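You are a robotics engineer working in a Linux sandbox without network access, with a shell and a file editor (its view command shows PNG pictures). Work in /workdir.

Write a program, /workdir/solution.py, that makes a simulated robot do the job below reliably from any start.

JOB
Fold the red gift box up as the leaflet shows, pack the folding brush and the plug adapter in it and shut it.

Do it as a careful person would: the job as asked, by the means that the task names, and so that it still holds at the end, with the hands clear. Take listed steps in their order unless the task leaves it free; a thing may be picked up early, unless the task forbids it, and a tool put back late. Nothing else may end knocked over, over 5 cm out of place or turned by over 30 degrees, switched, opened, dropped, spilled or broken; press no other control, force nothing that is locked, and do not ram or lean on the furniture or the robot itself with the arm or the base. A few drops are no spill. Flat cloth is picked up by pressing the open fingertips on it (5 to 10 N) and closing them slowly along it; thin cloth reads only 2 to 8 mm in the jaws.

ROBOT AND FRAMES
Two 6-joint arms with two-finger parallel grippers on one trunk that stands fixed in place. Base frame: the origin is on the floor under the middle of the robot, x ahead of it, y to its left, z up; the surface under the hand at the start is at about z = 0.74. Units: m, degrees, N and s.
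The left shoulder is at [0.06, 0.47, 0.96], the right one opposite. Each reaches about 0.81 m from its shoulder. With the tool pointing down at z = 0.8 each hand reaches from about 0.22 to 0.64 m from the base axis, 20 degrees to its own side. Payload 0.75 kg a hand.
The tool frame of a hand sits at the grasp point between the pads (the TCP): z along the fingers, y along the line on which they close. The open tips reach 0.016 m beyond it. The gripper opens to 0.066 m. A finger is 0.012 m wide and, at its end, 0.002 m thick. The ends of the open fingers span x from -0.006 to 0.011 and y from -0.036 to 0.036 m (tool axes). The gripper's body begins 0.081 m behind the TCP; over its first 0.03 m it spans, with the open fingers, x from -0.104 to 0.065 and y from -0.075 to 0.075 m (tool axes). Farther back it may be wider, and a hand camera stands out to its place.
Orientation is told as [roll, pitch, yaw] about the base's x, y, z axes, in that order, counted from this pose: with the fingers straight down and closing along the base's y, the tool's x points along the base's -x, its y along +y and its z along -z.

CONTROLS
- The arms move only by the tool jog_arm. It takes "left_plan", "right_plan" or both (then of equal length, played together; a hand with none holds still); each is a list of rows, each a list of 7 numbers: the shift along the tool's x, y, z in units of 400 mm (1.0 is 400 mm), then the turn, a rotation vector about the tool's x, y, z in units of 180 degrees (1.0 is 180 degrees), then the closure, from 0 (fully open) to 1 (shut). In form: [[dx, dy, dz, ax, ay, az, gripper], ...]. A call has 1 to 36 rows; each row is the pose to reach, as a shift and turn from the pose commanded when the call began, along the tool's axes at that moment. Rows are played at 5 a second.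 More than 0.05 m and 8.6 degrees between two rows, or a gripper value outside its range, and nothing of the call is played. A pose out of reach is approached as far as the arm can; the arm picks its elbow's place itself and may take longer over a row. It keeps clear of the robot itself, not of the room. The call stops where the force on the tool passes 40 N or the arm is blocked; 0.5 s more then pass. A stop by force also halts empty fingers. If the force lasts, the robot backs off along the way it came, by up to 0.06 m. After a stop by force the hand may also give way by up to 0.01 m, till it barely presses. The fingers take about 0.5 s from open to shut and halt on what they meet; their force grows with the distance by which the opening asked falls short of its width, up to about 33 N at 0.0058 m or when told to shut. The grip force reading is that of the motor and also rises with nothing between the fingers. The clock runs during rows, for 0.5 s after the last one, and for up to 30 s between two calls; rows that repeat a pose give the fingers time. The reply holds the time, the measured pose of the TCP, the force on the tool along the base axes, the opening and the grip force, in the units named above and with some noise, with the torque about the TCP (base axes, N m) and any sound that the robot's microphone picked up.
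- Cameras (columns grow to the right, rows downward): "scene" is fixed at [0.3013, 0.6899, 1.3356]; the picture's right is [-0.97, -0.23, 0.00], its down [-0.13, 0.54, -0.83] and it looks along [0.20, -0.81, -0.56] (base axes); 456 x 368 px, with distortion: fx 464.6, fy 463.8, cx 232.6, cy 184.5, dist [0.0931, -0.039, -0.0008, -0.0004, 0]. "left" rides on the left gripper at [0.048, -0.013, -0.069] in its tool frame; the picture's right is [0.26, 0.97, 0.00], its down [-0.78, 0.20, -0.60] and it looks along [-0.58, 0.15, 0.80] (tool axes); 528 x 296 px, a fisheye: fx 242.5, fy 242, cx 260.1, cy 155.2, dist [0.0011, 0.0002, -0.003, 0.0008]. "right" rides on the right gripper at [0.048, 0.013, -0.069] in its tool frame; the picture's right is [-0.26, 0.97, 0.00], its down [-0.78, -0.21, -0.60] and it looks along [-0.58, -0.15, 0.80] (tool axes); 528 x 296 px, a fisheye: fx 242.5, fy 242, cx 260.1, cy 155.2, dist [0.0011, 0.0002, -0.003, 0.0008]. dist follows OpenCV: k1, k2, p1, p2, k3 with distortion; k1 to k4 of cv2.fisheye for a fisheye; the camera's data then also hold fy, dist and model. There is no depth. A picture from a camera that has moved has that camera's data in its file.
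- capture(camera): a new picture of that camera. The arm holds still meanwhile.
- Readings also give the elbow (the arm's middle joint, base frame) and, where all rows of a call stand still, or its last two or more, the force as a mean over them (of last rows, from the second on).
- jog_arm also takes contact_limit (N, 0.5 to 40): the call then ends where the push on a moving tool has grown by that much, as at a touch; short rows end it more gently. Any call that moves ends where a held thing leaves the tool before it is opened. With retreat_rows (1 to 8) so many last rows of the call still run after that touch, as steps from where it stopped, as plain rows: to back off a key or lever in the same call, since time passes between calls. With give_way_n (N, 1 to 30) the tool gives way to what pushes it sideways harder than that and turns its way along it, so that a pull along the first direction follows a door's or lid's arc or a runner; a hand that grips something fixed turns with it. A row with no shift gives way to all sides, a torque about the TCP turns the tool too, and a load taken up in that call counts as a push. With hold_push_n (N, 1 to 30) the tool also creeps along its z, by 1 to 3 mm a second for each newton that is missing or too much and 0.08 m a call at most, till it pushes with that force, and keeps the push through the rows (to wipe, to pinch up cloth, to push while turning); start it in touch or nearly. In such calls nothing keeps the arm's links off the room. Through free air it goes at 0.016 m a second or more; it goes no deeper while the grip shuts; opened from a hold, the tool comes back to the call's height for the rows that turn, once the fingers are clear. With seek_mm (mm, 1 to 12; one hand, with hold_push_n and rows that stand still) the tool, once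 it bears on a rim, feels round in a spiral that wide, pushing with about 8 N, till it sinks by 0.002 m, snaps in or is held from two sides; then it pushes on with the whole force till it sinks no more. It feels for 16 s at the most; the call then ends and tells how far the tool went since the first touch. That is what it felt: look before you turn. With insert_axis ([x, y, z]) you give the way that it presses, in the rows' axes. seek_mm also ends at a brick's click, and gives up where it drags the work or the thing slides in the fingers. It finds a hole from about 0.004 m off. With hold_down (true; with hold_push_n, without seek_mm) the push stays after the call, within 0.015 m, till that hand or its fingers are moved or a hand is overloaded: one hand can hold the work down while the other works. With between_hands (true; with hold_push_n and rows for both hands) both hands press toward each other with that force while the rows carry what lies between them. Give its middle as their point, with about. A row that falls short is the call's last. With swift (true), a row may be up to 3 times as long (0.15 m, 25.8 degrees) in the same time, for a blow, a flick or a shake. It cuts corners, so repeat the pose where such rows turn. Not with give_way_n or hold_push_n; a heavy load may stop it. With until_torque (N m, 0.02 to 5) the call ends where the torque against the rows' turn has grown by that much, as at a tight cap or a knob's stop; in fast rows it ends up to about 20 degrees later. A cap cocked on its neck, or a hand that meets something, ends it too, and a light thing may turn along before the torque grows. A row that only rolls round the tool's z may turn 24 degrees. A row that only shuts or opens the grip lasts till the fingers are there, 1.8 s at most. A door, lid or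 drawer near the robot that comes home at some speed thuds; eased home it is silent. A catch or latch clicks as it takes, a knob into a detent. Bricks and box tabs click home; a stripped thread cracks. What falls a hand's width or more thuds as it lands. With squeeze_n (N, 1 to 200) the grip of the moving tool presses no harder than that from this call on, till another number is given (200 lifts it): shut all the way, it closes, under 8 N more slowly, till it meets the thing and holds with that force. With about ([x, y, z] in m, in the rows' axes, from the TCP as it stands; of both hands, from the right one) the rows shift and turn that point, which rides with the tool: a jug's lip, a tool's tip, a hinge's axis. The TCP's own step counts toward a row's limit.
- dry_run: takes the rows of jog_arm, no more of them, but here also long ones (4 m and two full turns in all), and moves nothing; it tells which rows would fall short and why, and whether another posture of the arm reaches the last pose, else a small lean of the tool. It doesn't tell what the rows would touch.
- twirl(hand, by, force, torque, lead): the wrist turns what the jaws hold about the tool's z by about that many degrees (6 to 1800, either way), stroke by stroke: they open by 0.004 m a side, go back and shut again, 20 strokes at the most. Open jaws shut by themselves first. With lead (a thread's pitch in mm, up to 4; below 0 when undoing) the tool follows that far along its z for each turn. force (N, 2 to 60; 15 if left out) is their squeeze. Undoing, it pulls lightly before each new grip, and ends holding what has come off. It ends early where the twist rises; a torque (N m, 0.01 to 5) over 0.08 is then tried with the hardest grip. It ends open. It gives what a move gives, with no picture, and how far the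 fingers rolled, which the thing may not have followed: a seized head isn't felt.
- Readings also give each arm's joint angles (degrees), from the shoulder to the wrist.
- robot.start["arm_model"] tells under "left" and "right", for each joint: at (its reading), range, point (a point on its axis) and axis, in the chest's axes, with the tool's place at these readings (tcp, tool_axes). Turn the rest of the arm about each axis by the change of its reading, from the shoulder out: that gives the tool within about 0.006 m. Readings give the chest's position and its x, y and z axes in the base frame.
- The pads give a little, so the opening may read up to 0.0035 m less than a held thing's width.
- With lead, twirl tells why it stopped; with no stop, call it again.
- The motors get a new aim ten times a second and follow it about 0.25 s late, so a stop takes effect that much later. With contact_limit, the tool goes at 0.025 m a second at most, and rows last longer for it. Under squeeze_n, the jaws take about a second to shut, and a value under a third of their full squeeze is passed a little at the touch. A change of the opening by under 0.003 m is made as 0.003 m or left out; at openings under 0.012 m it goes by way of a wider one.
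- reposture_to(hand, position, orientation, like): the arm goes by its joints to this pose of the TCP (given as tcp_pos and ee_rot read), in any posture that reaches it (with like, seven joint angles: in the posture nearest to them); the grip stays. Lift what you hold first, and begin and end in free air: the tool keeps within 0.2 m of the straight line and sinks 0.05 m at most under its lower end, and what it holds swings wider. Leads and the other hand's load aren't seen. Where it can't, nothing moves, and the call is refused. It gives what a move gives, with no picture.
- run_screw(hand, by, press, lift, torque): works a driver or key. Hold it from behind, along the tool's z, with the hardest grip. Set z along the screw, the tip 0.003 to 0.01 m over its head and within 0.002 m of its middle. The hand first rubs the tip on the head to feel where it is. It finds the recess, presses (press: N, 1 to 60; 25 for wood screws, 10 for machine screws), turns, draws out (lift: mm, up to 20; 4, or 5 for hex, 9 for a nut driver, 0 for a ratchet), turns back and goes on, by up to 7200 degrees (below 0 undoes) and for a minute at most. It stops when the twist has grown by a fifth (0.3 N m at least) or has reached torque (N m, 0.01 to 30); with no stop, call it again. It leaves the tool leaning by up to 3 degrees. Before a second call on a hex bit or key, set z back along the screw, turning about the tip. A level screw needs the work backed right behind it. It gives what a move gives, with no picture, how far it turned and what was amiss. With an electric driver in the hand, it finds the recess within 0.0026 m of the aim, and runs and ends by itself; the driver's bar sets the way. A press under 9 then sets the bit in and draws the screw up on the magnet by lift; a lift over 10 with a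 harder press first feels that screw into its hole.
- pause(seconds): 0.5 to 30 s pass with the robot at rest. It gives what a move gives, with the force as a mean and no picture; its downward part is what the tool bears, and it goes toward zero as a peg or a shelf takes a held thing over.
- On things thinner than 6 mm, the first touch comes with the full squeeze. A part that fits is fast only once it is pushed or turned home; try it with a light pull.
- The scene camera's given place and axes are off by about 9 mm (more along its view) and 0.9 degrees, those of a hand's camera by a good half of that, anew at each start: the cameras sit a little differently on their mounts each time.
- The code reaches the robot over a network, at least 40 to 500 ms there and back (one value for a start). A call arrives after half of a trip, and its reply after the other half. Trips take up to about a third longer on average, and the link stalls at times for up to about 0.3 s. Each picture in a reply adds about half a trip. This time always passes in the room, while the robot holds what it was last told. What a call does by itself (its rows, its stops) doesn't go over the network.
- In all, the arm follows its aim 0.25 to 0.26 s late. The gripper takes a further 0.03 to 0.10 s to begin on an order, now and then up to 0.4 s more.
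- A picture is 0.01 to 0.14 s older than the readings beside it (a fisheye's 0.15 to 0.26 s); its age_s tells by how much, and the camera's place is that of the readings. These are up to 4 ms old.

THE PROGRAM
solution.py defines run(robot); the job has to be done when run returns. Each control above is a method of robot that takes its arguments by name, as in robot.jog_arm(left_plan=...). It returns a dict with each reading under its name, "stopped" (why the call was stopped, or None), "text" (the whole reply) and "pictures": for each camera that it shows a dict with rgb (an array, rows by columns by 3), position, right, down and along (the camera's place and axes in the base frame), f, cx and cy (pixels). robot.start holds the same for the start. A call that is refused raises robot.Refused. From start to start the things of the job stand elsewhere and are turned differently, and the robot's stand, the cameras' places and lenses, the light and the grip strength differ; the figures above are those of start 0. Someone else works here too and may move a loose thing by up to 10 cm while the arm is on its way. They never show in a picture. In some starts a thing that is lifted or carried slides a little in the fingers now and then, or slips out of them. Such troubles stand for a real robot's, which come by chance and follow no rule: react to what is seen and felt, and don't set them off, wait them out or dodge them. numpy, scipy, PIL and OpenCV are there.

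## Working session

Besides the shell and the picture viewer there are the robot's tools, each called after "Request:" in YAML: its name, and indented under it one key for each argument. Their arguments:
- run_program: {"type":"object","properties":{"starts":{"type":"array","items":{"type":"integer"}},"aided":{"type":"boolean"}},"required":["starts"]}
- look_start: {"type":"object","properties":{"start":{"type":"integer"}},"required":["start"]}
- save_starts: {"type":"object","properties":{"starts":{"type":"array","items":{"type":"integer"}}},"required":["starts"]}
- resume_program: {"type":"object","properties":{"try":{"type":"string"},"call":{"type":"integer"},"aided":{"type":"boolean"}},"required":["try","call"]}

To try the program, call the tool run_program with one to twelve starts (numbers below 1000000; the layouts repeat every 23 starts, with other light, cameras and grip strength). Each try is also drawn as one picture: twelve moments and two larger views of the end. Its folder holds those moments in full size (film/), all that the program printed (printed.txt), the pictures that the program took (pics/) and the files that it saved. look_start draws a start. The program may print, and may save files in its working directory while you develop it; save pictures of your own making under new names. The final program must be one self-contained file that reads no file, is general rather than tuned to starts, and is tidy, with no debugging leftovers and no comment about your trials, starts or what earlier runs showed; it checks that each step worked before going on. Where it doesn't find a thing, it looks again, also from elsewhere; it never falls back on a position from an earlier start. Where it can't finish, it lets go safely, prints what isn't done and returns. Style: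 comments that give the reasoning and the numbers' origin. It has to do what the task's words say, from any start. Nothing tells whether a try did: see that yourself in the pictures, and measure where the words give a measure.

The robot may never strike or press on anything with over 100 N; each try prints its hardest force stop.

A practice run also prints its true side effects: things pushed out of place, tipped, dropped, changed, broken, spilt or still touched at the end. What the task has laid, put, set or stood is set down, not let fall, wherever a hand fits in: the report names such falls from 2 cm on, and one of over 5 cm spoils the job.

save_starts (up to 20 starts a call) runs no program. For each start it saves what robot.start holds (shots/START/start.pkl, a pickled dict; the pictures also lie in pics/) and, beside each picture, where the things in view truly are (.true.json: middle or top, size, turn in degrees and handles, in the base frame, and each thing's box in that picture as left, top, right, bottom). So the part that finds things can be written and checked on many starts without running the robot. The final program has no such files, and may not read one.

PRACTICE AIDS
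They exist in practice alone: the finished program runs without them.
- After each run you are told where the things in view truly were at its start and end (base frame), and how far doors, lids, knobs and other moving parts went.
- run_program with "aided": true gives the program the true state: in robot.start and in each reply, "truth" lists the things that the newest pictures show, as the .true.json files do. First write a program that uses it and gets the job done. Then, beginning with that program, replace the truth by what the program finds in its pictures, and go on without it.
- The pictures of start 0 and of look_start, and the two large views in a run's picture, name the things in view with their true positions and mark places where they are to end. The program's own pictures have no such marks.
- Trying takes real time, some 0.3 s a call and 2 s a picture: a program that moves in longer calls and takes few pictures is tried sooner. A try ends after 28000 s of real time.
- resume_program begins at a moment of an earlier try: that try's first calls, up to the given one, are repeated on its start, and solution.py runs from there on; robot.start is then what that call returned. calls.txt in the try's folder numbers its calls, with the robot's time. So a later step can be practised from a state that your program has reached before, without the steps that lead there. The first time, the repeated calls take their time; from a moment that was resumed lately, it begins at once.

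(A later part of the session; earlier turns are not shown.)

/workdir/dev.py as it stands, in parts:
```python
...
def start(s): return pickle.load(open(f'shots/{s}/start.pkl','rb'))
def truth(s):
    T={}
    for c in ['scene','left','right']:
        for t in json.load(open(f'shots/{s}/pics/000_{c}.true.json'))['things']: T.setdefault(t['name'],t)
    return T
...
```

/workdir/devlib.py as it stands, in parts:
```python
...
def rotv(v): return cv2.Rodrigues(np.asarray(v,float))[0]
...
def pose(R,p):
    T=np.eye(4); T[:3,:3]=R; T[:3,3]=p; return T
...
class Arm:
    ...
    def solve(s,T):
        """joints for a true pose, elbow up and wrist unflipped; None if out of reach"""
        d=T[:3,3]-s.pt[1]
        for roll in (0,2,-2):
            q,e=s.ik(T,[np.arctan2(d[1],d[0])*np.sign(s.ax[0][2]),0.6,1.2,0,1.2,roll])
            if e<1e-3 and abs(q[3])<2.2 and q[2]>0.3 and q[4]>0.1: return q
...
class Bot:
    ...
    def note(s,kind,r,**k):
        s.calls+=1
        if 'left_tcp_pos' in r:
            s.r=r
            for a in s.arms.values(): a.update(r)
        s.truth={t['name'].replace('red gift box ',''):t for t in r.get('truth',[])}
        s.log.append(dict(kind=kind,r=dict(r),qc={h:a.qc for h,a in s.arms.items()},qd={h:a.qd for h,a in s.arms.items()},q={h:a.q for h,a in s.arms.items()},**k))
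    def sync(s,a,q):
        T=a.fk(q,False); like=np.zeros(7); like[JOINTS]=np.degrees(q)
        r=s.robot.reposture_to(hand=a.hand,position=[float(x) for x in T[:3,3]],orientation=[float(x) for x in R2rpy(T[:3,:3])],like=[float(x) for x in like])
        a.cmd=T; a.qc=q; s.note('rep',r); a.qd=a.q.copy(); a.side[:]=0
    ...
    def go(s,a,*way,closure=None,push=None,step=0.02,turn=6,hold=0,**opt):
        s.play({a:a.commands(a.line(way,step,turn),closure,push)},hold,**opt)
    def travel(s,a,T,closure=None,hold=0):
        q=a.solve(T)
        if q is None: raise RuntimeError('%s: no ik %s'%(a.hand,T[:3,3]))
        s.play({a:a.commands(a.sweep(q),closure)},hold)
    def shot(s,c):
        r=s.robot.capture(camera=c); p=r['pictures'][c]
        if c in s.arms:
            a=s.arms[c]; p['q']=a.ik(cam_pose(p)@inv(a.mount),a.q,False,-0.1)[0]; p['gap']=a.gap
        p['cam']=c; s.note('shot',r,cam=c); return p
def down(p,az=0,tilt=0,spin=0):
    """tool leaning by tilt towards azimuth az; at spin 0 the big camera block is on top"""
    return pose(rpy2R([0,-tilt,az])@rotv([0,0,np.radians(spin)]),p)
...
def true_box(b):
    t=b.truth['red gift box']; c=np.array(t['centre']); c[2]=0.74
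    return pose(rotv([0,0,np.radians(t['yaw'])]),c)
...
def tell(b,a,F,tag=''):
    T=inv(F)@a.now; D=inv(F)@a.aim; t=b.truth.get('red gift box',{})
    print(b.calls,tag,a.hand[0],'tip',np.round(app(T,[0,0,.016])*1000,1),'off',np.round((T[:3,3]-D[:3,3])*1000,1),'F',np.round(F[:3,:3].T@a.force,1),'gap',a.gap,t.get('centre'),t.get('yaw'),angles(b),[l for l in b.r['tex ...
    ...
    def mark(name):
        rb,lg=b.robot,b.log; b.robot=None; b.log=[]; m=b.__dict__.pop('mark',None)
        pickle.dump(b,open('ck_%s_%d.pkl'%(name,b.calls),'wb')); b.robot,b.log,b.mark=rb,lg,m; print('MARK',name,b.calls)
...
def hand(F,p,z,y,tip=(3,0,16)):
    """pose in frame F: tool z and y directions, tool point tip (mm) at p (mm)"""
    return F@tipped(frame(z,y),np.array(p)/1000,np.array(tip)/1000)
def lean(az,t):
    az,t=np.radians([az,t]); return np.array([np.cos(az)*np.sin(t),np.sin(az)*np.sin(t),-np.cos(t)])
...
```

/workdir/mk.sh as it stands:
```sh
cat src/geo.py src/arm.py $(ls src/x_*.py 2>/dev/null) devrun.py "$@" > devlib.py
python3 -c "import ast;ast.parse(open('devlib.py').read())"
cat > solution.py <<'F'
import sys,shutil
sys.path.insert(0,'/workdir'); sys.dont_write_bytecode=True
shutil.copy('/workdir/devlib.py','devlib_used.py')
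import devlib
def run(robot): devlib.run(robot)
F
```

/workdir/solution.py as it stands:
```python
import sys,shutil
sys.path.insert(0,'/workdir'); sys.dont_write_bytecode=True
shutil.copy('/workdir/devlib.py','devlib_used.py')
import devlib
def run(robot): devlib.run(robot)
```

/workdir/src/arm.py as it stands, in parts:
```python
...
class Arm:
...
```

```bash
cd /workdir; cat src/x_1box.py; cat devrun.py; cat exp1.py
```

```text
from scipy.optimize import least_squares
TABLE=0.74
CARD=3.0
def _panels():
    def both(half): return half+[(-x,y) for x,y in half[::-1]]
    P={'base':(None,None,None,both([(91.5,-66.5),(91.5,66.5)])),
       'front':('base',(0,-66.5),(-1,0),both([(92,-123.5),(92,-66.5)])),
       'rim':('front',(0,-123.5),(-1,0),both([(88.8,-130.5),(89,-123.5)])),
       'inner':('rim',(0,-130.5),(-1,0),both([(33,-187),(34.5,-190),(65,-190),(66.5,-187),(86.5,-187),(88.8,-130.5)])),
       'back':('base',(0,66.5),(1,0),both([(92,66.5),(92,123.8)])),
       'lid':('back',(0,123.8),(1,0),both([(88,123.8),(88,246.6)])),
       'flap':('lid',(0,246.6),(1,0),both([(82,246.6),(70.5,295)]))}
    ear=[(94.5,63.2),(146.5,63.2),(146.5,104.3),(137,122.5),(94.5,122.5)]
    wing=[(87,128.3),(96,130),(107,137),(117,148),(127,163),(137,182),(137,221.5),(87,239.8)]
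    for n,k in (('R',1),('L',-1)):
        P['side'+n]=('base',(91.5*k,0),(0,-k),[(k*x,y) for x,y in ((91.5,-63.2),(148.5,-63.2),(148.5,63.2),(91.5,63.2))])
        P['earF'+n]=('side'+n,(0,-63.2),(-1,0),[(k*x,-y) for x,y in ear])
        P['earB'+n]=('side'+n,(0,63.2),(1,0),[(k*x,y) for x,y in ear])
        P['wing'+n]=('lid',(87*k,0),(0,-k),[(k*x,y) for x,y in wing])
    return P
PANELS=_panels()
def _rims():
    out={}
    for name,(_,_,_,poly) in PANELS.items():
        poly=np.array(poly,float); pts=[];dirs=[];mid=[]
        for a,b in zip(poly,np.roll(poly,-1,0)):
            n=int(np.ceil(np.linalg.norm(b-a)/5))
            for k in range(2*n): pts.append(a+(b-a)*k/(2*n)); dirs.append(unit(b-a)); mid.append(k%2==1 and n>1)
        out[name]=(np.array(pts)/1000,np.c_[dirs,np.zeros(len(dirs))],np.array(mid))
    return out
RIMS=_rims()
class Box:
    def __init__(s,x,y,yaw):
        s.v=dict(x=x,y=y,yaw=yaw,**{n:0. for n in PANELS if n!='base'})
    def copy(s,**k):
        b=Box(0,0,0); b.v=dict(s.v,**k); return b
    @property
    def F(s): return pose(rotv([0,0,np.radians(s.v['yaw'])]),[s.v['x'],s.v['y'],TABLE])
    def frames(s):
        out={'base':s.F}
        for n,(parent,at,axis,_) in PANELS.items():
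            if parent:
                R=rotv(np.r_[axis,0]*np.radians(s.v[n])); c=np.r_[at,CARD/2]/1000
                out[n]=out[parent]@pose(R,c-R@c)
        return out
    def mask(s,pic,C,k=1):
        H,W=pic['rgb'].shape[:2]; m=np.zeros((H*k,W*k),np.uint8); Ci=inv(C); fr=s.frames()
        for n,(P,_,_) in RIMS.items():
            for z in (0,CARD/2,CARD):
                Q=app(Ci@fr[n],np.c_[P[::2],np.full(len(P[::2]),z/1000)])
                if Q[:,2].max()>0: cv2.fillPoly(m,[np.round(((np.clip(project(pic,Q),-900,1500)+.5)*k-.5)*16).astype(np.int32)],1,shift=4)
        return m
    def outline(s,pic,C):
        """rim points that lie on the box's outline in this picture: panel, place, outward normal (px)"""
        k=3; m=s.mask(pic,C,k); H,W=pic['rgb'].shape[:2]; Ci=inv(C); fr=s.frames(); out=[]
        for n,(P,D,mid) in RIMS.items():
            P=np.vstack([np.c_[P[mid],np.full(mid.sum(),z)] for z in (0,CARD/1000)]); D=np.vstack([D[mid]]*2)
            uv=project(pic,app(Ci@fr[n],P)); t=project(pic,app(Ci@fr[n],P+D*1e-3))-uv
            N=np.c_[t[:,1],-t[:,0]]/(np.linalg.norm(t,axis=1)[:,None]+1e-9)
            ok=(uv>4).all(1)&(uv<[W-5,H-5]).all(1)&(app(Ci@fr[n],P)[:,2]>0.01)
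            def inside(d):
                q=np.clip(np.round((uv+N*d+.5)*k-.5).astype(int),0,[W*k-1,H*k-1]); return m[q[:,1],q[:,0]]>0
            a=~(inside(.6)|inside(3)|inside(5)); b=~(inside(-.6)|inside(-3)|inside(-5)); ok&=a!=b
            if ok.any(): out.append((n,P[ok],uv[ok],(N*np.where(a,1,-1)[:,None])[ok]))
        return out
def colours(pic):
    if 'red' not in pic:
        f=cv2.GaussianBlur(pic['rgb'].astype(np.float32),(0,0),0.7)
        pic['red']=(f[...,0]-np.maximum(f[...,1],f[...,2]))/(f[...,0]+25); pic['lum']=f[...,1:].mean(2)
        pic['dark']=0.33*np.percentile(pic['lum'],92)
    return pic['red'],pic['lum']
def sample(im,Q): return cv2.remap(im,Q[...,0].astype(np.float32),Q[...,1].astype(np.float32),cv2.INTER_LINEAR,borderMode=cv2.BORDER_REPLICATE)
def match(box,pic,C,reach):
    """for each outline point the nearest step from red card to a bright background, along its normal"""
    red,lum=colours(pic); out=[]; k=np.arange(-reach-3,reach+3.1,.5); d=k[6:-6]
    for n,P,uv,N in box.outline(pic,C):
        Q=uv[:,None]+N[:,None]*k[None,:,None]; v=sample(red,Q); l=sample(lum,Q)
        g=(v[:,4:-8]-v[:,8:-4])*((l[:,12:]>pic['dark'])&(v[:,12:]<0.2)&(v[:,:-12]>0.25))
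        i=np.arange(len(g)); j=np.clip(np.argmax(g*(1-.4*np.abs(d)/reach),1),1,len(d)-2); a,b,c=g[i,j-1],g[i,j],g[i,j+1]
        ok=(b>0.12)&(b>=a)&(b>=c); off=d[j]+np.clip(.25*(a-c)/(a-2*b+c-1e-9),-.25,.25)
        if ok.any(): out.append((n,P[ok],(uv+N*off[:,None])[ok],N[ok]))
    return out
def misses(box,pic,C,found,fr=None):
    fr=fr or box.frames(); Ci=inv(C)
    return np.concatenate([((project(pic,app(Ci@fr[n],P))-uv)*N).sum(1) for n,P,uv,N in found]+[np.zeros(0)])
def fit_camera(box,pic,C,reaches=(40,25,12,6,3,2)):
    """camera pose that lays the model on the picture, with the square root of its information"""
    fr=box.frames()
    for reach in reaches:
        found=match(box,pic,C,reach)
        if sum(len(f[1]) for f in found)<30: return None
        r=least_squares(lambda x:np.r_[misses(box,pic,C@twist(x),found,fr),x*[10,10,10,30,30,30]],np.zeros(6),loss='cauchy',f_scale=max(reach/4,.5),max_nfev=8)
        C=C@twist(r.x)
    e=np.abs(r.fun[:-6])
    return C,r.jac.T@r.jac,int((e<1).sum()),float(np.median(e))
def top_view(pic,C,res=0.004,z=TABLE+0.003):
    X,Y=np.meshgrid(np.arange(0,0.9,res),np.arange(-0.7,0.7,res),indexing='ij')
    P=app(inv(C),np.stack([X,Y,np.full_like(X,z)],-1)); uv=project(pic,P); H,W=pic['rgb'].shape[:2]
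    return uv,(P[...,2]>0.02)&(uv>0).all(-1)&(uv<[W-1,H-1]).all(-1)
def find_blank(views):
    res=0.004; vote=0
    for pic,C in views:
        red,lum=colours(pic); uv,ok=top_view(pic,C,res); r=sample(red,uv); l=sample(lum,uv)
        vote=vote+ok*np.where(r>0.3,1.,np.where(l>pic['dark'],-1.,0.))
    vote=np.clip(vote,-1,1).astype(np.float32); best=(-1e9,)
    for yaw in range(-180,180,3):
        t=np.zeros((161,161),np.uint8); R=rotv([0,0,np.radians(yaw)])[:2,:2]
        for P,_,_ in RIMS.values(): cv2.fillPoly(t,[np.round((P@R.T/res+80)[:,::-1]*16).astype(np.int32)],1,shift=4)
        s=cv2.filter2D(vote,-1,t.astype(np.float32),borderType=cv2.BORDER_CONSTANT); i,j=np.unravel_index(s.argmax(),s.shape)
        best=max(best,(s[i,j]/t.sum(),i*res,j*res-0.7,float(yaw)))
    return Box(*best[1:]),best[0]
def draw(box,pic,C,k=2):
    im=cv2.resize(pic['rgb'],None,fx=k,fy=k,interpolation=cv2.INTER_CUBIC); fr=box.frames()
    for n,(P,_,_) in RIMS.items():
        Q=app(inv(C)@fr[n],np.c_[P,np.full(len(P),CARD/2000)])
        cv2.polylines(im,[np.round(((np.clip(project(pic,Q),-900,1500)+.5)*k-.5)*16).astype(np.int32)],True,(0,255,0),1,cv2.LINE_AA,4)
    return im
# dev helpers that are prepended to experiments
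import pickle,os,sys,traceback
def true_box(b):
    t=b.truth['red gift box']; c=np.array(t['centre']); c[2]=0.74
    return pose(rotv([0,0,np.radians(t['yaw'])]),c)
def angles(b): return {k:t['now'] for k,t in b.truth.items() if 'now' in t and abs(t['now'])>0.5}
def tell(b,a,F,tag=''):
    T=inv(F)@a.now; D=inv(F)@a.aim; t=b.truth.get('red gift box',{})
    print(b.calls,tag,a.hand[0],'tip',np.round(app(T,[0,0,.016])*1000,1),'off',np.round((T[:3,3]-D[:3,3])*1000,1),'F',np.round(F[:3,:3].T@a.force,1),'gap',a.gap,t.get('centre'),t.get('yaw'),angles(b),[l for l in b.r['text'].split('\n') if 'sound' in l or 'heard' in l])
def tipped(R,p,tip=(0,0,.016)): return pose(R,np.asarray(p)-R@np.asarray(tip))
def devmain(robot,body):
    b=None
    st=pickle.load(open('/workdir/resume.pkl','rb')) if robot.start['time_s']>0.5 else None
    if st is None:
        b=Bot(robot); b.truth={t['name'].replace('red gift box ',''):t for t in robot.start.get('truth',[])}; b.mem={}
    else:
        b=st; b.robot=robot; b.log=[]
    def mark(name):
        rb,lg=b.robot,b.log; b.robot=None; b.log=[]; m=b.__dict__.pop('mark',None)
        pickle.dump(b,open('ck_%s_%d.pkl'%(name,b.calls),'wb')); b.robot,b.log,b.mark=rb,lg,m; print('MARK',name,b.calls)
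    b.mark=mark
    try: body(b,st is not None)
    except Exception: traceback.print_exc(file=sys.stdout)
    finally:
        for e in b.log:
            if 'pictures' in e['r']: e['r']['pictures']={c:{k:v for k,v in p.items()} for c,p in e['r']['pictures'].items()}
        pickle.dump(b.log,open('log.pkl','wb'))
def run(robot): devmain(robot,body)
def mm(*p): return np.array(p,float)/1000
def hand(F,p,z,y,tip=(3,0,16)):
    """pose in frame F: tool z and y directions, tool point tip (mm) at p (mm)"""
    return F@tipped(frame(z,y),np.array(p)/1000,np.array(tip)/1000)
def lean(az,t):
    az,t=np.radians([az,t]); return np.array([np.cos(az)*np.sin(t),np.sin(az)*np.sin(t),-np.cos(t)])
def body(b,resumed):
    C=pickle.load(open('/workdir/cal5.pkl','rb')); L,R=b.arms['left'],b.arms['right']
    for h,a in b.arms.items(): a.err=C[8,h]
    F=true_box(b)@pose(rotv([0,0,np.radians(.3)]),[0,0,0])
    b.sync(R,R.solve(down([0.4,-0.3,0.92],30,10))); b.sync(L,L.solve(down([0.36,0.1,0.92],-80,35)))
    z=lean(-80,42); y=[1,0,0]
    b.travel(L,hand(F,[-20,20,30],z,y),closure=0.3); b.go(L,hand(F,[-20,20,7],z,y),step=.008); b.go(L,hand(F,[-20,20,6],z,y),push=[0,2,-10],hold=2); tell(b,L,F,'hold')
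    z=lean(180,5); y=[1,0,0]; tip=(3,33,16)
    b.travel(R,hand(F,[158,-30,30],z,y,tip),closure=0)
    b.go(R,hand(F,[158,-30,0],z,y,tip),step=.008); b.go(R,hand(F,[156,-30,0],z,y,tip),push=[0,0,-2],hold=1); tell(b,R,F,'down')
    b.go(R,hand(F,[148.5,-30,0],z,y,tip),step=.003,push=[0,0,-2],hold=1); tell(b,R,F,'touch')
    b.go(R,hand(F,[142,-30,0],z,y,tip),step=.003,push=[0,0,-1],hold=1); tell(b,R,F,'preload')
    def P(a):
        r=57-6.5*min(1,(90-a)/45); t=np.radians(a)
        return hand(F,[91.5+r*np.cos(t)+1.5*np.sin(t),-30,57*np.sin(t)*(1-.3*a/90)],z,y,tip)
    for A in ((5,10,15,20,25,30),(45,),(60,),(75,),(90,)):
        b.go(R,*[P(a) for a in A],step=.006,hold=0); tell(b,R,F,A[-1])
        if A[-1] in(30,90): b.shot('left')
    b.go(R,hand(F,[135,-30,38],z,y,tip),step=.01,hold=1); tell(b,R,F,'back')
    b.go(R,hand(F,[145,-30,70],z,y,tip),step=.01,hold=1); tell(b,R,F,'off')
    for i in range(3):
        b.note('pause',b.robot.pause(seconds=5)); tell(b,R,F,'wait')
    b.shot('left'); b.shot('scene')
    b.mark('side')
```

```bash
cd /workdir; ls v pics start0 start0/pics; cat cal5.py; cat dev.py; cat runs/010_start8/printed.txt; cat runs/009_start8/printed.txt
```

```text
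pics:

start0:
pics

start0/pics:
000_left.json
000_left.png
000_right.json
000_right.png
000_scene.json
000_scene.png

v:
a.png
s0.png
scenes0.png
scenes1.png
from dev import *
from scipy.optimize import least_squares
exec(open('src/arm.py').read())
out=pickle.load(open('cal1.pkl','rb')); np.set_printoptions(linewidth=200,suppress=True,precision=2); C={}
for s,D in out.items():
  for h in('left','right'):
    a=Arm(h,start(s)); d=[x for x in D if x['h']==h]
    for x in d: x['q']=a.ik(x['cam']@inv(a.mount),x['q'],False,-.1)[0]
    def res(v):
        r=[]
        for x in d:
            Dl=inv(x['true'])@a.camera(x,v); c=np.array([0,0,.13]); r+=list((app(Dl,c)-c)*1000)+list(logR(Dl[:3,:3])*200)
        return np.r_[r,v/np.array([.01]*3+[.005]*3+[.02]*3+[.05]*3+[.01]*3+[.005]*3)*.7]
    v=least_squares(res,np.zeros(18),loss='cauchy').x; C[s,h]=v
    print(s,h,np.degrees(v[:3]),v[3:6]*1e3,np.degrees(v[6:12]),np.degrees(v[12:15]),v[15:]*1e3)
pickle.dump(C,open('cal5.pkl','wb'))
import sys,json,pickle,glob; sys.path.insert(0,'src')
from geo import *
from PIL import Image
def load_pic(f):
    p=json.load(open(f.replace('.png','.json'))); p['rgb']=np.array(Image.open(f).convert('RGB')); return p
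def start(s): return pickle.load(open(f'shots/{s}/start.pkl','rb'))
def truth(s):
    T={}
    for c in ['scene','left','right']:
        for t in json.load(open(f'shots/{s}/pics/000_{c}.true.json'))['things']: T.setdefault(t['name'],t)
    return T
def box_true(T):
    b=T['red gift box']; a=np.radians(b['yaw']); c=np.array(b['centre']); c[2]=0.74
    if 'red gift box lid flap' in T:
        v=np.array(T['red gift box lid flap']['pivot'])-b['centre']; a=np.arctan2(-v[0],v[1])
    return pose(rotv([0,0,a]),c)
def ortho(p,T,F,xr,yr,res,z=0):
    # picture resampled on plane z of frame F; rows = -x, cols = -y
    xs=np.arange(xr[1],xr[0],-res); ys=np.arange(yr[1],yr[0],-res)
    X,Y=np.meshgrid(xs,ys,indexing='ij'); P=np.stack([X,Y,np.full_like(X,z)],-1)
    uv=project(p,app(inv(T)@F,P)).astype(np.float32)
    return cv2.remap(p['rgb'],uv[...,0],uv[...,1],cv2.INTER_CUBIC)
5 hold l tip [-20.6  15.9  10.3] off [-0.5 -1.8  2.2] F [-1.6  1.1 12.9] gap 0.0458 [0.356, -0.145, 0.741] 3.0 {} []
8 down r tip [122.  -35.1   4.1] off [-1.  -2.   1.2] F [ 3.4 -0.1  2.4] gap 0.0655 [0.356, -0.145, 0.741] 3.0 {} []
9 touch r tip [119.3 -34.6   3.7] off [ 3.7 -1.6  0.8] F [ 9.5  3.9 -2.3] gap 0.066 [0.356, -0.145, 0.741] 3.0 {} []
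10 preload r tip [115.8 -35.9   4.6] off [ 6.5 -2.9  1.7] F [12.9  3.9 -3.1] gap 0.066 [0.356, -0.146, 0.741] 2.0 {'right side': 1.1} []
11 30 r tip [104.2 -33.7  28.3] off [ 1.1 -0.7 -0.3] F [ 7.9  4.3 -3.4] gap 0.066 [0.355, -0.146, 0.741] 2.0 {} []
13 45 r tip [ 95.6 -33.7  36.6] off [ 0.2 -0.7 -0.5] F [ 8.2  4.7 -2.6] gap 0.066 [0.355, -0.146, 0.741] 2.0 {} []
14 60 r tip [ 86.8 -32.9  42.3] off [ 0.5  0.1 -0.1] F [ 7.   4.6 -2.7] gap 0.066 [0.355, -0.146, 0.741] 2.0 {} []
15 75 r tip [ 75.  -33.6  43.4] off [ 0.7 -0.6 -0.8] F [ 7.   3.3 -2.9] gap 0.066 [0.355, -0.146, 0.741] 2.0 {} []
16 90 r tip [ 61.3 -33.9  42.4] off [ 1.1 -0.9 -0.4] F [ 7.9  4.4 -2.4] gap 0.066 [0.355, -0.146, 0.741] 2.0 {} []
18 back r tip [101.6 -33.2  40.3] off [-0.5 -0.1 -0.5] F [-7.3 -4.   0.2] gap 0.066 [0.355, -0.146, 0.741] 2.0 {} []
19 off r tip [112.3 -32.7  72.3] off [ 0.2  0.3 -0.6] F [-0.7  0.3 -3. ] gap 0.066 [0.355, -0.146, 0.741] 2.0 {} []
20 wait r tip [113.8 -32.3  74.4] off [1.6 0.7 1.5] F [-0.   0.4 -3.2] gap 0.066 [0.355, -0.146, 0.741] 2.0 {} []
21 wait r tip [114.8 -31.9  76.1] off [2.5 1.1 3.2] F [ 0.9  0.9 -2.6] gap 0.066 [0.355, -0.146, 0.741] 2.0 {} []
22 wait r tip [115.4 -32.2  77.7] off [3.1 0.8 4.8] F [ 1.3  1.2 -2.1] gap 0.066 [0.355, -0.146, 0.741] 2.0 {} []
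MARK side 24
5 hold l tip [-21.2  36.   10.3] off [-1.1 -1.7  2.3] F [-1.8  6.6 16. ] gap 0.0456 [0.356, -0.145, 0.741] 3.0 {} []
8 down r tip [124.6 -32.6   3.5] off [1.4 0.4 0.7] F [ 8.3  4.6 -1.8] gap 0.066 [0.356, -0.145, 0.741] 3.0 {} []
10 touch r tip [118.4 -34.3   3.5] off [ 2.8 -1.4  0.7] F [ 9.7  4.1 -1.9] gap 0.066 [0.356, -0.145, 0.741] 3.0 {} []
11 preload r tip [116.4 -35.1   3.6] off [ 4.1 -2.2  0.7] F [10.2  4.4 -4.2] gap 0.066 [0.356, -0.146, 0.741] 2.0 {} []
12 3 r tip [116.  -35.6   5.5] off [ 3.8 -2.7 -0.2] F [ 7.8  2.2 -4.2] gap 0.066 [0.356, -0.146, 0.741] 2.0 {'right side': 1.8} []
13 6 r tip [116.  -35.8   7.6] off [ 4.  -2.9 -0.8] F [ 9.2  3.9 -3.8] gap 0.066 [0.356, -0.146, 0.741] 2.0 {'right side': 3.9} []
14 10 r tip [115.5 -35.8  11.1] off [ 3.9 -2.8 -0.7] F [11.   4.6 -4.8] gap 0.066 [0.356, -0.146, 0.741] 2.0 {'right side': 7.3} []
16 15 r tip [111.5 -33.   14.8] off [ 0.8 -0.  -1.2] F [ 7.3  4.7 -3.2] gap 0.066 [0.355, -0.146, 0.741] 2.0 {} []
17 20 r tip [110.1 -34.   19.4] off [ 0.7 -1.1 -0.5] F [ 6.7  4.  -3.8] gap 0.066 [0.355, -0.146, 0.741] 2.0 {} []
18 30 r tip [106.2 -34.1  26.3] off [ 0.5 -1.1 -0.7] F [ 8.1  4.5 -2.5] gap 0.066 [0.355, -0.146, 0.741] 2.0 {} []
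19 45 r tip [ 98.6 -33.1  34.3] off [ 1.  -0.1 -0.7] F [ 7.8  4.5 -3.4] gap 0.066 [0.355, -0.146, 0.741] 2.0 {} []
21 60 r tip [ 87.8 -33.4  40.4] off [ 0.6 -0.4 -0.3] F [ 7.9  4.7 -2.6] gap 0.066 [0.355, -0.146, 0.741] 2.0 {} []
22 75 r tip [ 75.1 -33.4  43. ] off [ 0.5 -0.4 -0.3] F [ 7.5  4.8 -2.6] gap 0.066 [0.355, -0.146, 0.741] 2.0 {} []
23 90 r tip [ 60.9 -33.4  42.6] off [ 0.7 -0.4 -0.2] F [ 8.1  4.  -2.2] gap 0.066 [0.355, -0.146, 0.741] 2.0 {} []
25 back r tip [102.4 -32.7  40.7] off [ 0.3  0.3 -0.2] F [-6.9 -4.2  1.7] gap 0.066 [0.355, -0.146, 0.741] 2.0 {} []
26 off r tip [112.2 -32.6  72.8] off [ 0.1  0.5 -0.1] F [-0.7 -0.2 -3.3] gap 0.066 [0.355, -0.146, 0.741] 2.0 {} []
27 wait r tip [113.8 -32.1  75. ] off [1.6 0.9 2.1] F [-0.7  0.1 -2.8] gap 0.066 [0.355, -0.146, 0.741] 2.0 {} []
28 wait r tip [115.  -31.7  76.8] off [2.7 1.2 3.9] F [ 0.4  0.6 -2.4] gap 0.066 [0.355, -0.146, 0.741] 2.0 {} []
29 wait r tip [115.8 -31.9  77.9] off [3.5 1.1 5. ] F [ 0.8  0.7 -1.9] gap 0.066 [0.355, -0.146, 0.741] 2.0 {} []
MARK side 31
```

View /workdir/start0/pics/000_scene.png

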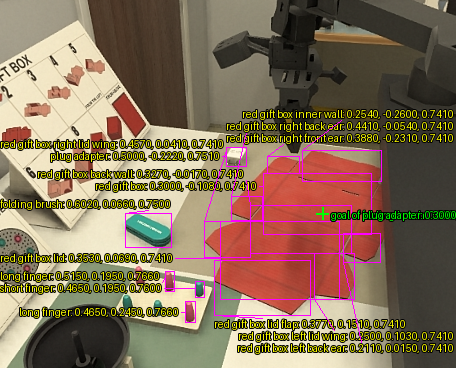

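```bash
cd /workdir; cat > exp2.py <<'E'
def body(b,resumed):
    C=pickle.load(open('/workdir/cal5.pkl','rb')); L,R=b.arms['left'],b.arms['right']
    for h,a in b.arms.items(): a.err=C[8,h]
    F=true_box(b)@pose(rotv([0,0,np.radians(.3)]),[0,0,0])
    b.sync(R,R.solve(down([0.4,-0.3,0.92],30,10))); b.sync(L,L.solve(down([0.36,0.1,0.92],-80,35)))
    def P(t,g,z=3,x=86.5): return hand(F,[x,0,z],lean(0,t),[1,0,0],(3,-g/2,16))
    b.travel(R,P(-3,66,30),closure=0)
    b.go(R,P(-3,66),step=.008,hold=1); tell(b,R,F,'down')
    b.go(R,P(-3,66),push=[0,0,-12],hold=2); tell(b,R,F,'press')
    b.go(R,P(-3,60),push=[0,0,-12],closure=1,hold=6,squeeze_n=10); tell(b,R,F,'squeeze')
    for t in (0,3,6,10,15,20,30,40,50):
        b.go(R,P(t,60),push=[0,0,-12],turn=3); tell(b,R,F,t); print(b.r['right_grip_force'],b.r['right_torque'])
    b.shot('left'); b.shot('right')
    b.go(R,P(50,60),push=[0,0,-2],closure=0,hold=4); tell(b,R,F,'open')
    b.go(R,P(40,66,50,70),hold=1); tell(b,R,F,'off')
    for i in range(3):
        b.note('pause',b.robot.pause(seconds=5)); tell(b,R,F,'wait')
    b.shot('left'); b.shot('scene')
    b.mark('side')
E
sh mk.sh exp2.py
```

```text
(no output)
```

Request:
run_program:
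  starts: [8]
  aided: true

```text
start 8: the program ran to its end; ended at 22 s after 12 calls; force stops 0; side effects: gift box right side is still touched; picture: runs/011_start8/film.png
truly, at the start (base frame, m): red gift box middle [0.355, -0.144, 0.741], turned 2.0 degrees; folding brush middle [0.575, -0.019, 0.75], turned 47.0 degrees; red gift box inside top [0.355, -0.142, 0.743], turned 2.0 degrees; plug adapter middle [0.59, -0.214, 0.751], turned -128.0 degrees; red gift box lid middle [0.348, 0.041, 0.741], turned to -0.0 degrees (shut 90.0, open 0.0); red gift box back wall middle [0.352, -0.049, 0.741], turned to -0.0 degrees (shut 90.0, open 0.0); red gift box lid flap middle [0.344, 0.126, 0.741], turned to -0.0 degrees (shut 90.0, open 0.0); red gift box right lid wing middle [0.456, 0.049, 0.741], turned to 0.0 degrees (shut 90.0, open 0.0); red gift box left lid wing middle [0.24, 0.04, 0.741], turned to 0.0 degrees (shut 90.0, open 0.0); red gift box right back ear middle [0.472, -0.047, 0.741], turned to 0.0 degrees (shut 90.0, open 0.0); red gift box left back ear middle [0.232, -0.056, 0.741], turned to 0.0 degrees (shut 90.0, open 0.0); short finger middle [0.465, 0.195, 0.76], turned -90.0 degrees; red gift box inner wall middle [0.362, -0.302, 0.741], turned to -0.0 degrees (shut 90.0, open 0.0); red gift box wall top middle [0.361, -0.271, 0.741], turned to -0.0 degrees (shut 90.0, open 0.0); red gift box front wall middle [0.359, -0.239, 0.741], turned to -0.0 degrees (shut 90.0, open 0.0); red gift box right side middle [0.475, -0.139, 0.741], turned to -0.0 degrees (shut 90.0, open 0.0)
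truly, at the end (base frame, m): red gift box middle [0.349, -0.143, 0.741], turned 1.0 degrees; folding brush middle [0.575, -0.019, 0.75], turned 47.0 degrees; red gift box inside top [0.349, -0.142, 0.743], turned 1.0 degrees; plug adapter middle [0.59, -0.214, 0.751], turned -128.0 degrees; red gift box right side middle [0.468, -0.141, 0.752], turned to 22.3 degrees (shut 90.0, open 0.0); red gift box right front ear middle [0.469, -0.234, 0.752], turned to -0.0 degrees (shut 90.0, open 0.0); red gift box right back ear middle [0.466, -0.049, 0.752], turned to 0.0 degrees (shut 90.0, open 0.0); red gift box front wall middle [0.351, -0.239, 0.742], turned to 0.0 degrees (shut 90.0, open 0.0); red gift box back wall middle [0.348, -0.048, 0.741], turned to 0.0 degrees (shut 90.0, open 0.0); red gift box lid flap middle [0.344, 0.127, 0.742], turned to 0.0 degrees (shut 90.0, open 0.0); red gift box wall top middle [0.352, -0.271, 0.742], turned to -0.0 degrees (shut 90.0, open 0.0); red gift box lid middle [0.346, 0.042, 0.742], turned to -0.0 degrees (shut 90.0, open 0.0); red gift box right lid wing middle [0.454, 0.047, 0.741], turned to 0.0 degrees (shut 90.0, open 0.0); red gift box inner wall middle [0.352, -0.302, 0.742], turned to -0.0 degrees (shut 90.0, open 0.0); short finger middle [0.465, 0.195, 0.76], turned -90.0 degrees; red gift box left lid wing middle [0.238, 0.043, 0.742], turned to -0.0 degrees (shut 90.0, open 0.0)
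truly, parts that move: red gift box lid turns from 90 (shut) to 0 (open) degrees: -0 at the start, -0 to -0 on the way, -0 at the end; red gift box back wall turns from 90 (shut) to 0 (open) degrees: -0 at the start, -0 to -0 on the way, 0 at the end; red gift box lid flap turns from 90 (shut) to 0 (open) degrees: -0 at the start, -0 to -0 on the way, 0 at the end; red gift box right lid wing turns from 90 (shut) to 0 (open) degrees: 0 at the start, 0 to 0 on the way, 0 at the end; red gift box left lid wing turns from 90 (shut) to 0 (open) degrees: 0 at the start, 0 to 0 on the way, -0 at the end; red gift box right back ear turns from 90 (shut) to 0 (open) degrees: 0 at the start, 0 to 0 on the way, 0 at the end; red gift box left back ear turns from 90 (shut) to 0 (open) degrees: 0 at the start, 0 to 0 on the way, 0 at the end; red gift box inner wall turns from 90 (shut) to 0 (open) degrees: -0 at the start, -0 to -0 on the way, -0 at the end
4 down r tip [119.2  -2.7   2.4] off [-0.3  0.2  1.2] F [1.5 0.7 3.5] gap 0.066 [0.355, -0.144, 0.741] 2.0 {} []
5 press r tip [119.5  -2.7   2. ] off [-0.1  0.3  0.8] F [-0.1 -0.6 14.4] gap 0.0658 [0.355, -0.144, 0.741] 2.0 {} []
6 squeeze r tip [117.4  -4.4   2.6] off [ 0.8 -1.4  1.1] F [7.3 3.9 5.6] gap 0.0533 [0.351, -0.144, 0.741] 1.0 {} []
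7 0 r tip [117.4  -4.3   3.8] off [ 1.  -1.4  0.8] F [8.4 5.9 6.2] gap 0.0526 [0.35, -0.144, 0.741] 1.0 {'right side': 2.9} []
8.2 [0.02, 0.31, 0.01]
8 3 r tip [117.   -4.7   5.1] off [ 0.6 -1.8  0.5] F [8.4 4.7 6.1] gap 0.0526 [0.35, -0.144, 0.741] 1.0 {'right side': 6.0} []
7.9 [-0.02, 0.35, -0.02]
9 6 r tip [116.6  -4.5   6.8] off [ 0.3 -1.5  0.7] F [8.5 4.4 5.9] gap 0.0526 [0.35, -0.144, 0.741] 1.0 {'right side': 8.7} []
7.7 [-0.03, 0.34, -0.02]
10 10 r tip [116.   -5.    8.8] off [ 0.1 -2.   0.6] F [6.7 5.  6.4] gap 0.0526 [0.35, -0.144, 0.741] 1.0 {'right side': 12.4} []
7.8 [-0.03, 0.4, 0.02]
11 15 r tip [115.2  -4.9  11.1] off [-0.1 -1.9  0.3] F [6.5 3.5 8.1] gap 0.0526 [0.35, -0.143, 0.741] 1.0 {'right side': 17.3} []
7.7 [-0.05, 0.42, 0.1]
12 20 r tip [114.3  -4.9  13.7] off [-0.3 -1.9  0.5] F [6.5 4.  7.2] gap 0.0526 [0.349, -0.143, 0.741] 1.0 {'right side': 22.2} []
8.4 [0.0, 0.37, -0.07]
Traceback (most recent call last):
  File "/workdir/devlib.py", line 321, in devmain
    try: body(b,st is not None)
         ~~~~^^^^^^^^^^^^^^^^^^
  File "/workdir/devlib.py", line 345, in body
    b.go(R,P(t,60),push=[0,0,-12],turn=3); tell(b,R,F,t); print(b.r['right_grip_force'],b.r['right_torque'])
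    ~~~~^^^^^^^^^^^^^^^^^^^^^^^^^^^^^^^^^
  File "/workdir/devlib.py", line 170, in go
    s.play({a:a.commands(a.line(way,step,turn),closure,push)},hold,**opt)
                         ~~~~~~^^^^^^^^^^^^^^^
  File "/workdir/devlib.py", line 113, in line
    if e>2e-3: raise RuntimeError('%s hand cannot reach %s (%.3f)'%(s.hand,np.round(B[:3,3],3),e))
               ^^^^^^^^^^^^^^^^^^^^^^^^^^^^^^^^^^^^^^^^^^^^^^^^^^^^^^^^^^^^^^^^^^^^^^^^^^^^^^^^^^^
RuntimeError: right hand cannot reach [ 0.46  -0.143  0.772] (0.009)
```

```bash
cd /workdir; cat lib.py; cat > t.py <<'E'
from lib import *
np.set_printoptions(suppress=True,precision=1,linewidth=160)
a=Arm('right',start(8)); print(np.degrees(a.lim)); print(a.ax, a.pt*1000, np.degrees(a.q0))
L=pickle.load(open('runs/011_start8/log.pkl','rb'))
for e in L: print(np.degrees(e['qd']['right']),e['r']['right_joint angles'])
E
python3 t.py
```

```text
from dev import *
import time
for f in ['src/arm.py']+sorted(glob.glob('src/x_*.py')): exec(compile(open(f).read(),f,'exec'))
np.set_printoptions(linewidth=200,suppress=True,precision=2)
[[-175.  175.]
 [-104.   70.]
 [   2.  178.]
 [-175.  175.]
 [-105.  126.]
 [-175.  175.]]
[[ 0.   0.   1. ]
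 [-0.5  0.9  0. ]
 [-0.5  0.9  0. ]
 [ 0.9  0.5 -0.1]
 [-0.5  0.9  0. ]
 [-0.  -0.  -1. ]] [[  60.  -470.   912. ]
 [  60.  -470.   960. ]
 [  94.8 -450.  1263.2]
 [ 267.6 -350.8 1245.6]
 [ 353.9 -301.2 1236.8]
 [ 352.  -302.3 1132.1]] [29.9 -3.7 98.8  0.  86.2 29.7]
[29.9 -3.7 98.7 -0.  86.2 29.7] [26.3, 3.7, 0.0, 114.1, 2.8, 52.0, -2.4]
[ 26.3   3.7 114.1   2.8  51.9  -2.5] [26.2, 3.7, 0.0, 114.2, 2.9, 51.9, -2.6]
[ 37.4  48.6  66.9   4.2  66.  125.8] [37.4, 48.7, 0.0, 66.6, 4.2, 66.3, 125.7]
[ 37.4  51.4  67.    4.3  63.  125.7] [37.4, 51.1, 0.0, 67.5, 4.3, 62.6, 125.7]
[ 37.4  51.4  67.    4.3  63.  125.7] [37.5, 51.1, 0.0, 67.4, 4.1, 62.5, 125.7]
[ 37.6  50.9  68.    4.3  62.5 125.8] [37.5, 50.6, 0.0, 68.5, 4.1, 62.0, 126.1]
[ 38.3  49.   71.5   2.4  58.5 127.5] [38.0, 49.0, 0.0, 71.5, 2.8, 58.6, 127.1]
[ 39.1  47.2  74.8   0.2  54.6 129.4] [38.7, 47.0, 0.0, 75.2, 0.7, 54.3, 129.0]
[ 39.9  45.6  77.9  -2.3  50.8 131.8] [39.6, 45.5, 0.0, 77.9, -2.0, 51.1, 131.6]
[ 40.9  43.7  81.9  -6.2  45.9 135.6] [40.6, 43.6, 0.0, 81.8, -5.6, 46.4, 135.1]
[ 42.4  41.6  86.5 -12.4  40.3 141.8] [42.1, 41.5, 0.0, 86.4, -11.7, 40.7, 141.5]
[ 43.9  39.9  90.7 -20.5  35.4 150.1] [43.7, 39.8, 0.0, 90.6, -19.7, 35.9, 149.8]
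```

```bash
cd /workdir; cat > exp2.py <<'E'
def body(b,resumed):
    C=pickle.load(open('/workdir/cal5.pkl','rb')); L,R=b.arms['left'],b.arms['right']
    for h,a in b.arms.items(): a.err=C[8,h]
    F=true_box(b)@pose(rotv([0,0,np.radians(.3)]),[0,0,0])
    b.sync(R,R.solve(down([0.4,-0.3,0.92],30,10))); b.sync(L,L.solve(down([0.4,0.1,0.92],-70,35)))
    def P(t,g,z=3,x=86.5): return hand(F,[x,0,z],lean(0,t),[-1,0,0],(3,g/2,16))
    b.travel(R,P(-3,66,30),closure=0)
    b.go(R,P(-3,66),step=.008,hold=1); tell(b,R,F,'down')
    b.go(R,P(-3,66),push=[0,0,-12],hold=2); tell(b,R,F,'press')
    b.go(R,P(-3,60),push=[0,0,-12],closure=1,hold=6,squeeze_n=10); tell(b,R,F,'squeeze')
    for t in (10,20,30,40,50):
        b.go(R,P(t,56),push=[0,0,-10],turn=3); tell(b,R,F,t); print(b.r['right_grip_force'],b.r['right_torque'])
    b.shot('left'); b.shot('right')
    b.go(R,P(50,56),push=[0,0,-2],closure=0,hold=4); tell(b,R,F,'open')
    b.go(R,P(40,66,50,70),hold=1); tell(b,R,F,'off')
    for i in range(3):
        b.note('pause',b.robot.pause(seconds=5)); tell(b,R,F,'wait')
    b.shot('left'); b.shot('scene')
    b.mark('side')
E
sh mk.sh exp2.py
```

```text
(no output)
```

Request:
run_program:
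  starts: [8]
  aided: true

```text
start 8: the program ran to its end; ended at 44 s after 20 calls; force stops 0; side effects: none; picture: runs/012_start8/film.png
truly, at the start (base frame, m): red gift box middle [0.355, -0.144, 0.741], turned 2.0 degrees; folding brush middle [0.575, -0.019, 0.75], turned 47.0 degrees; red gift box inside top [0.355, -0.142, 0.743], turned 2.0 degrees; plug adapter middle [0.59, -0.214, 0.751], turned -128.0 degrees; red gift box lid middle [0.348, 0.041, 0.741], turned to -0.0 degrees (shut 90.0, open 0.0); red gift box back wall middle [0.352, -0.049, 0.741], turned to -0.0 degrees (shut 90.0, open 0.0); red gift box lid flap middle [0.344, 0.126, 0.741], turned to -0.0 degrees (shut 90.0, open 0.0); red gift box right lid wing middle [0.456, 0.049, 0.741], turned to 0.0 degrees (shut 90.0, open 0.0); red gift box left lid wing middle [0.24, 0.04, 0.741], turned to 0.0 degrees (shut 90.0, open 0.0); red gift box right back ear middle [0.472, -0.047, 0.741], turned to 0.0 degrees (shut 90.0, open 0.0); red gift box left back ear middle [0.232, -0.056, 0.741], turned to 0.0 degrees (shut 90.0, open 0.0); short finger middle [0.465, 0.195, 0.76], turned -90.0 degrees; red gift box inner wall middle [0.362, -0.302, 0.741], turned to -0.0 degrees (shut 90.0, open 0.0); red gift box wall top middle [0.361, -0.271, 0.741], turned to -0.0 degrees (shut 90.0, open 0.0); red gift box front wall middle [0.359, -0.239, 0.741], turned to -0.0 degrees (shut 90.0, open 0.0); red gift box right side middle [0.475, -0.139, 0.741], turned to -0.0 degrees (shut 90.0, open 0.0)
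truly, at the end (base frame, m): red gift box middle [0.346, -0.144, 0.741], turned 1.0 degrees; folding brush middle [0.575, -0.019, 0.75], turned 47.0 degrees; red gift box inside top [0.346, -0.142, 0.743], turned 1.0 degrees; plug adapter middle [0.59, -0.214, 0.751], turned -128.0 degrees; red gift box right side middle [0.464, -0.142, 0.753], turned to 23.4 degrees (shut 90.0, open 0.0); red gift box right back ear middle [0.462, -0.05, 0.753], turned to 0.0 degrees (shut 90.0, open 0.0); red gift box right front ear middle [0.465, -0.235, 0.753], turned to -0.0 degrees (shut 90.0, open 0.0); red gift box back wall middle [0.345, -0.049, 0.742], turned to 0.0 degrees (shut 90.0, open 0.0); red gift box front wall middle [0.347, -0.239, 0.742], turned to 0.0 degrees (shut 90.0, open 0.0); red gift box lid flap middle [0.342, 0.127, 0.741], turned to -0.0 degrees (shut 90.0, open 0.0); red gift box right lid wing middle [0.451, 0.046, 0.742], turned to 0.0 degrees (shut 90.0, open 0.0); red gift box lid middle [0.343, 0.041, 0.742], turned to -0.0 degrees (shut 90.0, open 0.0); short finger middle [0.465, 0.195, 0.76], turned -90.0 degrees; red gift box wall top middle [0.348, -0.271, 0.742], turned to -0.0 degrees (shut 90.0, open 0.0); long finger middle [0.515, 0.195, 0.766], turned -90.0 degrees; red gift box inner wall middle [0.348, -0.302, 0.742], turned to -0.0 degrees (shut 90.0, open 0.0)
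truly, parts that move: red gift box lid turns from 90 (shut) to 0 (open) degrees: -0 at the start, -0 to -0 on the way, -0 at the end; red gift box back wall turns from 90 (shut) to 0 (open) degrees: -0 at the start, -0 to 0.1 on the way, 0 at the end; red gift box lid flap turns from 90 (shut) to 0 (open) degrees: -0 at the start, -0 to -0 on the way, -0 at the end; red gift box right lid wing turns from 90 (shut) to 0 (open) degrees: 0 at the start, 0 to 0 on the way, 0 at the end; red gift box left lid wing turns from 90 (shut) to 0 (open) degrees: 0 at the start, 0 to 0 on the way, 0 at the end; red gift box right back ear turns from 90 (shut) to 0 (open) degrees: 0 at the start, 0 to 0 on the way, 0 at the end; red gift box left back ear turns from 90 (shut) to 0 (open) degrees: 0 at the start, 0 to 0 on the way, 0 at the end; red gift box inner wall turns from 90 (shut) to 0 (open) degrees: -0 at the start, -0 to -0 on the way, -0 at the end
4 down r tip [118.8   3.8   2.5] off [-0.6  0.8  1.2] F [0.4 1.1 4.7] gap 0.066 [0.355, -0.144, 0.741] 2.0 {} []
5 press r tip [119.2   4.    2. ] off [-0.3  1.   0.7] F [ 1.6  1.1 15.9] gap 0.0655 [0.355, -0.144, 0.741] 2.0 {} []
6 squeeze r tip [117.5   1.8   2.4] off [ 0.9 -1.2  1. ] F [7.5 4.3 5.7] gap 0.055 [0.352, -0.144, 0.741] 2.0 {} []
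7 10 r tip [115.    1.    8.7] off [ 1.  -2.   0.8] F [7.4 4.8 5.8] gap 0.054 [0.349, -0.145, 0.741] 1.0 {'right side': 12.4} []
9.5 [-0.04, 0.36, 0.09]
8 20 r tip [113.2   0.5  13.6] off [ 0.5 -2.4  1.1] F [5.2 3.3 6.8] gap 0.054 [0.349, -0.145, 0.741] 1.0 {'right side': 22.4} []
8.7 [-0.12, 0.38, 0.06]
9 30 r tip [111.    1.   18.1] off [ 0.3 -2.   1.2] F [4.5 2.9 6.4] gap 0.0538 [0.349, -0.145, 0.741] 1.0 {'right side': 32.4} []
8.5 [-0.14, 0.33, -0.04]
10 40 r tip [108.1   1.   22. ] off [ 0.3 -2.   1.1] F [-1.2 -2.1 11.8] gap 0.0535 [0.349, -0.144, 0.741] 1.0 {'right side': 42.1} []
7.8 [-0.18, 0.5, 0.03]
11 50 r tip [104.7   1.7  25.3] off [ 0.3 -1.3  1. ] F [-2.1 -2.7 18.3] gap 0.0533 [0.35, -0.144, 0.741] 1.0 {'right side': 51.9} []
10.0 [-0.27, 0.51, 0.04]
14 open r tip [107.3   2.   30. ] off [ 2.7 -0.9  5.4] F [-0.1 -2.3  9.9] gap 0.0648 [0.35, -0.144, 0.741] 1.0 {'right side': 23.4} []
15 off r tip [94.3  3.1 70.6] off [-1.   0.1 -0.7] F [-1.7 -0.7 -4.6] gap 0.066 [0.346, -0.144, 0.741] 1.0 {'right side': 23.4} []
16 wait r tip [95.5  4.1 73. ] off [0.2 1.1 1.8] F [-0.8 -0.6 -3.5] gap 0.066 [0.346, -0.144, 0.741] 1.0 {'right side': 23.4} []
17 wait r tip [96.7  4.8 74.8] off [1.3 1.7 3.5] F [-0.7 -0.2 -2.7] gap 0.066 [0.346, -0.144, 0.741] 1.0 {'right side': 23.4} []
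18 wait r tip [97.2  5.  75.8] off [1.8 1.9 4.5] F [-0.3  0.2 -2.3] gap 0.066 [0.346, -0.144, 0.741] 1.0 {'right side': 23.4} []
MARK side 20
```

```bash
cd /workdir; cp runs/012_start8/ck_side_20.pkl resume.pkl; cat > exp2.py <<'E'
def body(b,resumed):
    L,R=b.arms['left'],b.arms['right']
    t=b.truth['red gift box right side'] if 'red gift box right side' in b.truth else b.truth['right side']
    print(t, b.truth['red gift box'])
    F=pose(rotv([0,0,np.radians(1)]),[0.346,-0.144,0.74])
    def P(t,g,z=3,x=88): return hand(F,[x,0,z],lean(0,t),[-1,0,0],(3,g/2,16))
    b.go(R,P(-18,66,60),closure=0)
    b.go(R,P(-18,66,22),step=.008,hold=1); tell(b,R,F,'down')
    for g,t,z in ((55,-18,18),(45,-18,15),(35,-18,12),(25,-15,8),(15,-10,5),(8,-5,4)):
        b.go(R,P(t,g,z),closure=1-g/66,hold=2,step=.004); tell(b,R,F,g)
    b.go(R,P(0,3,4,90),closure=1,hold=3,squeeze_n=15); tell(b,R,F,'pinch')
    for t in (0,15,30,45):
        b.go(R,P(t,3,4,90),push=[0,0,-2],closure=1,turn=4,hold=3); tell(b,R,F,t); print(b.r['right_grip_force'],b.r['right_torque'])
        b.go(R,P(t-20,3,8,90),closure=.5,turn=4,hold=3); tell(b,R,F,'open')
    b.go(R,P(20,3,70,90),closure=.5,turn=4,hold=1)
    b.shot('left'); b.shot('right')
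    for i in range(3):
        b.note('pause',b.robot.pause(seconds=20)); tell(b,R,F,'wait')
    b.shot('left'); b.shot('scene')
    b.mark('side')
E
sh mk.sh exp2.py
```

```text
(no output)
```

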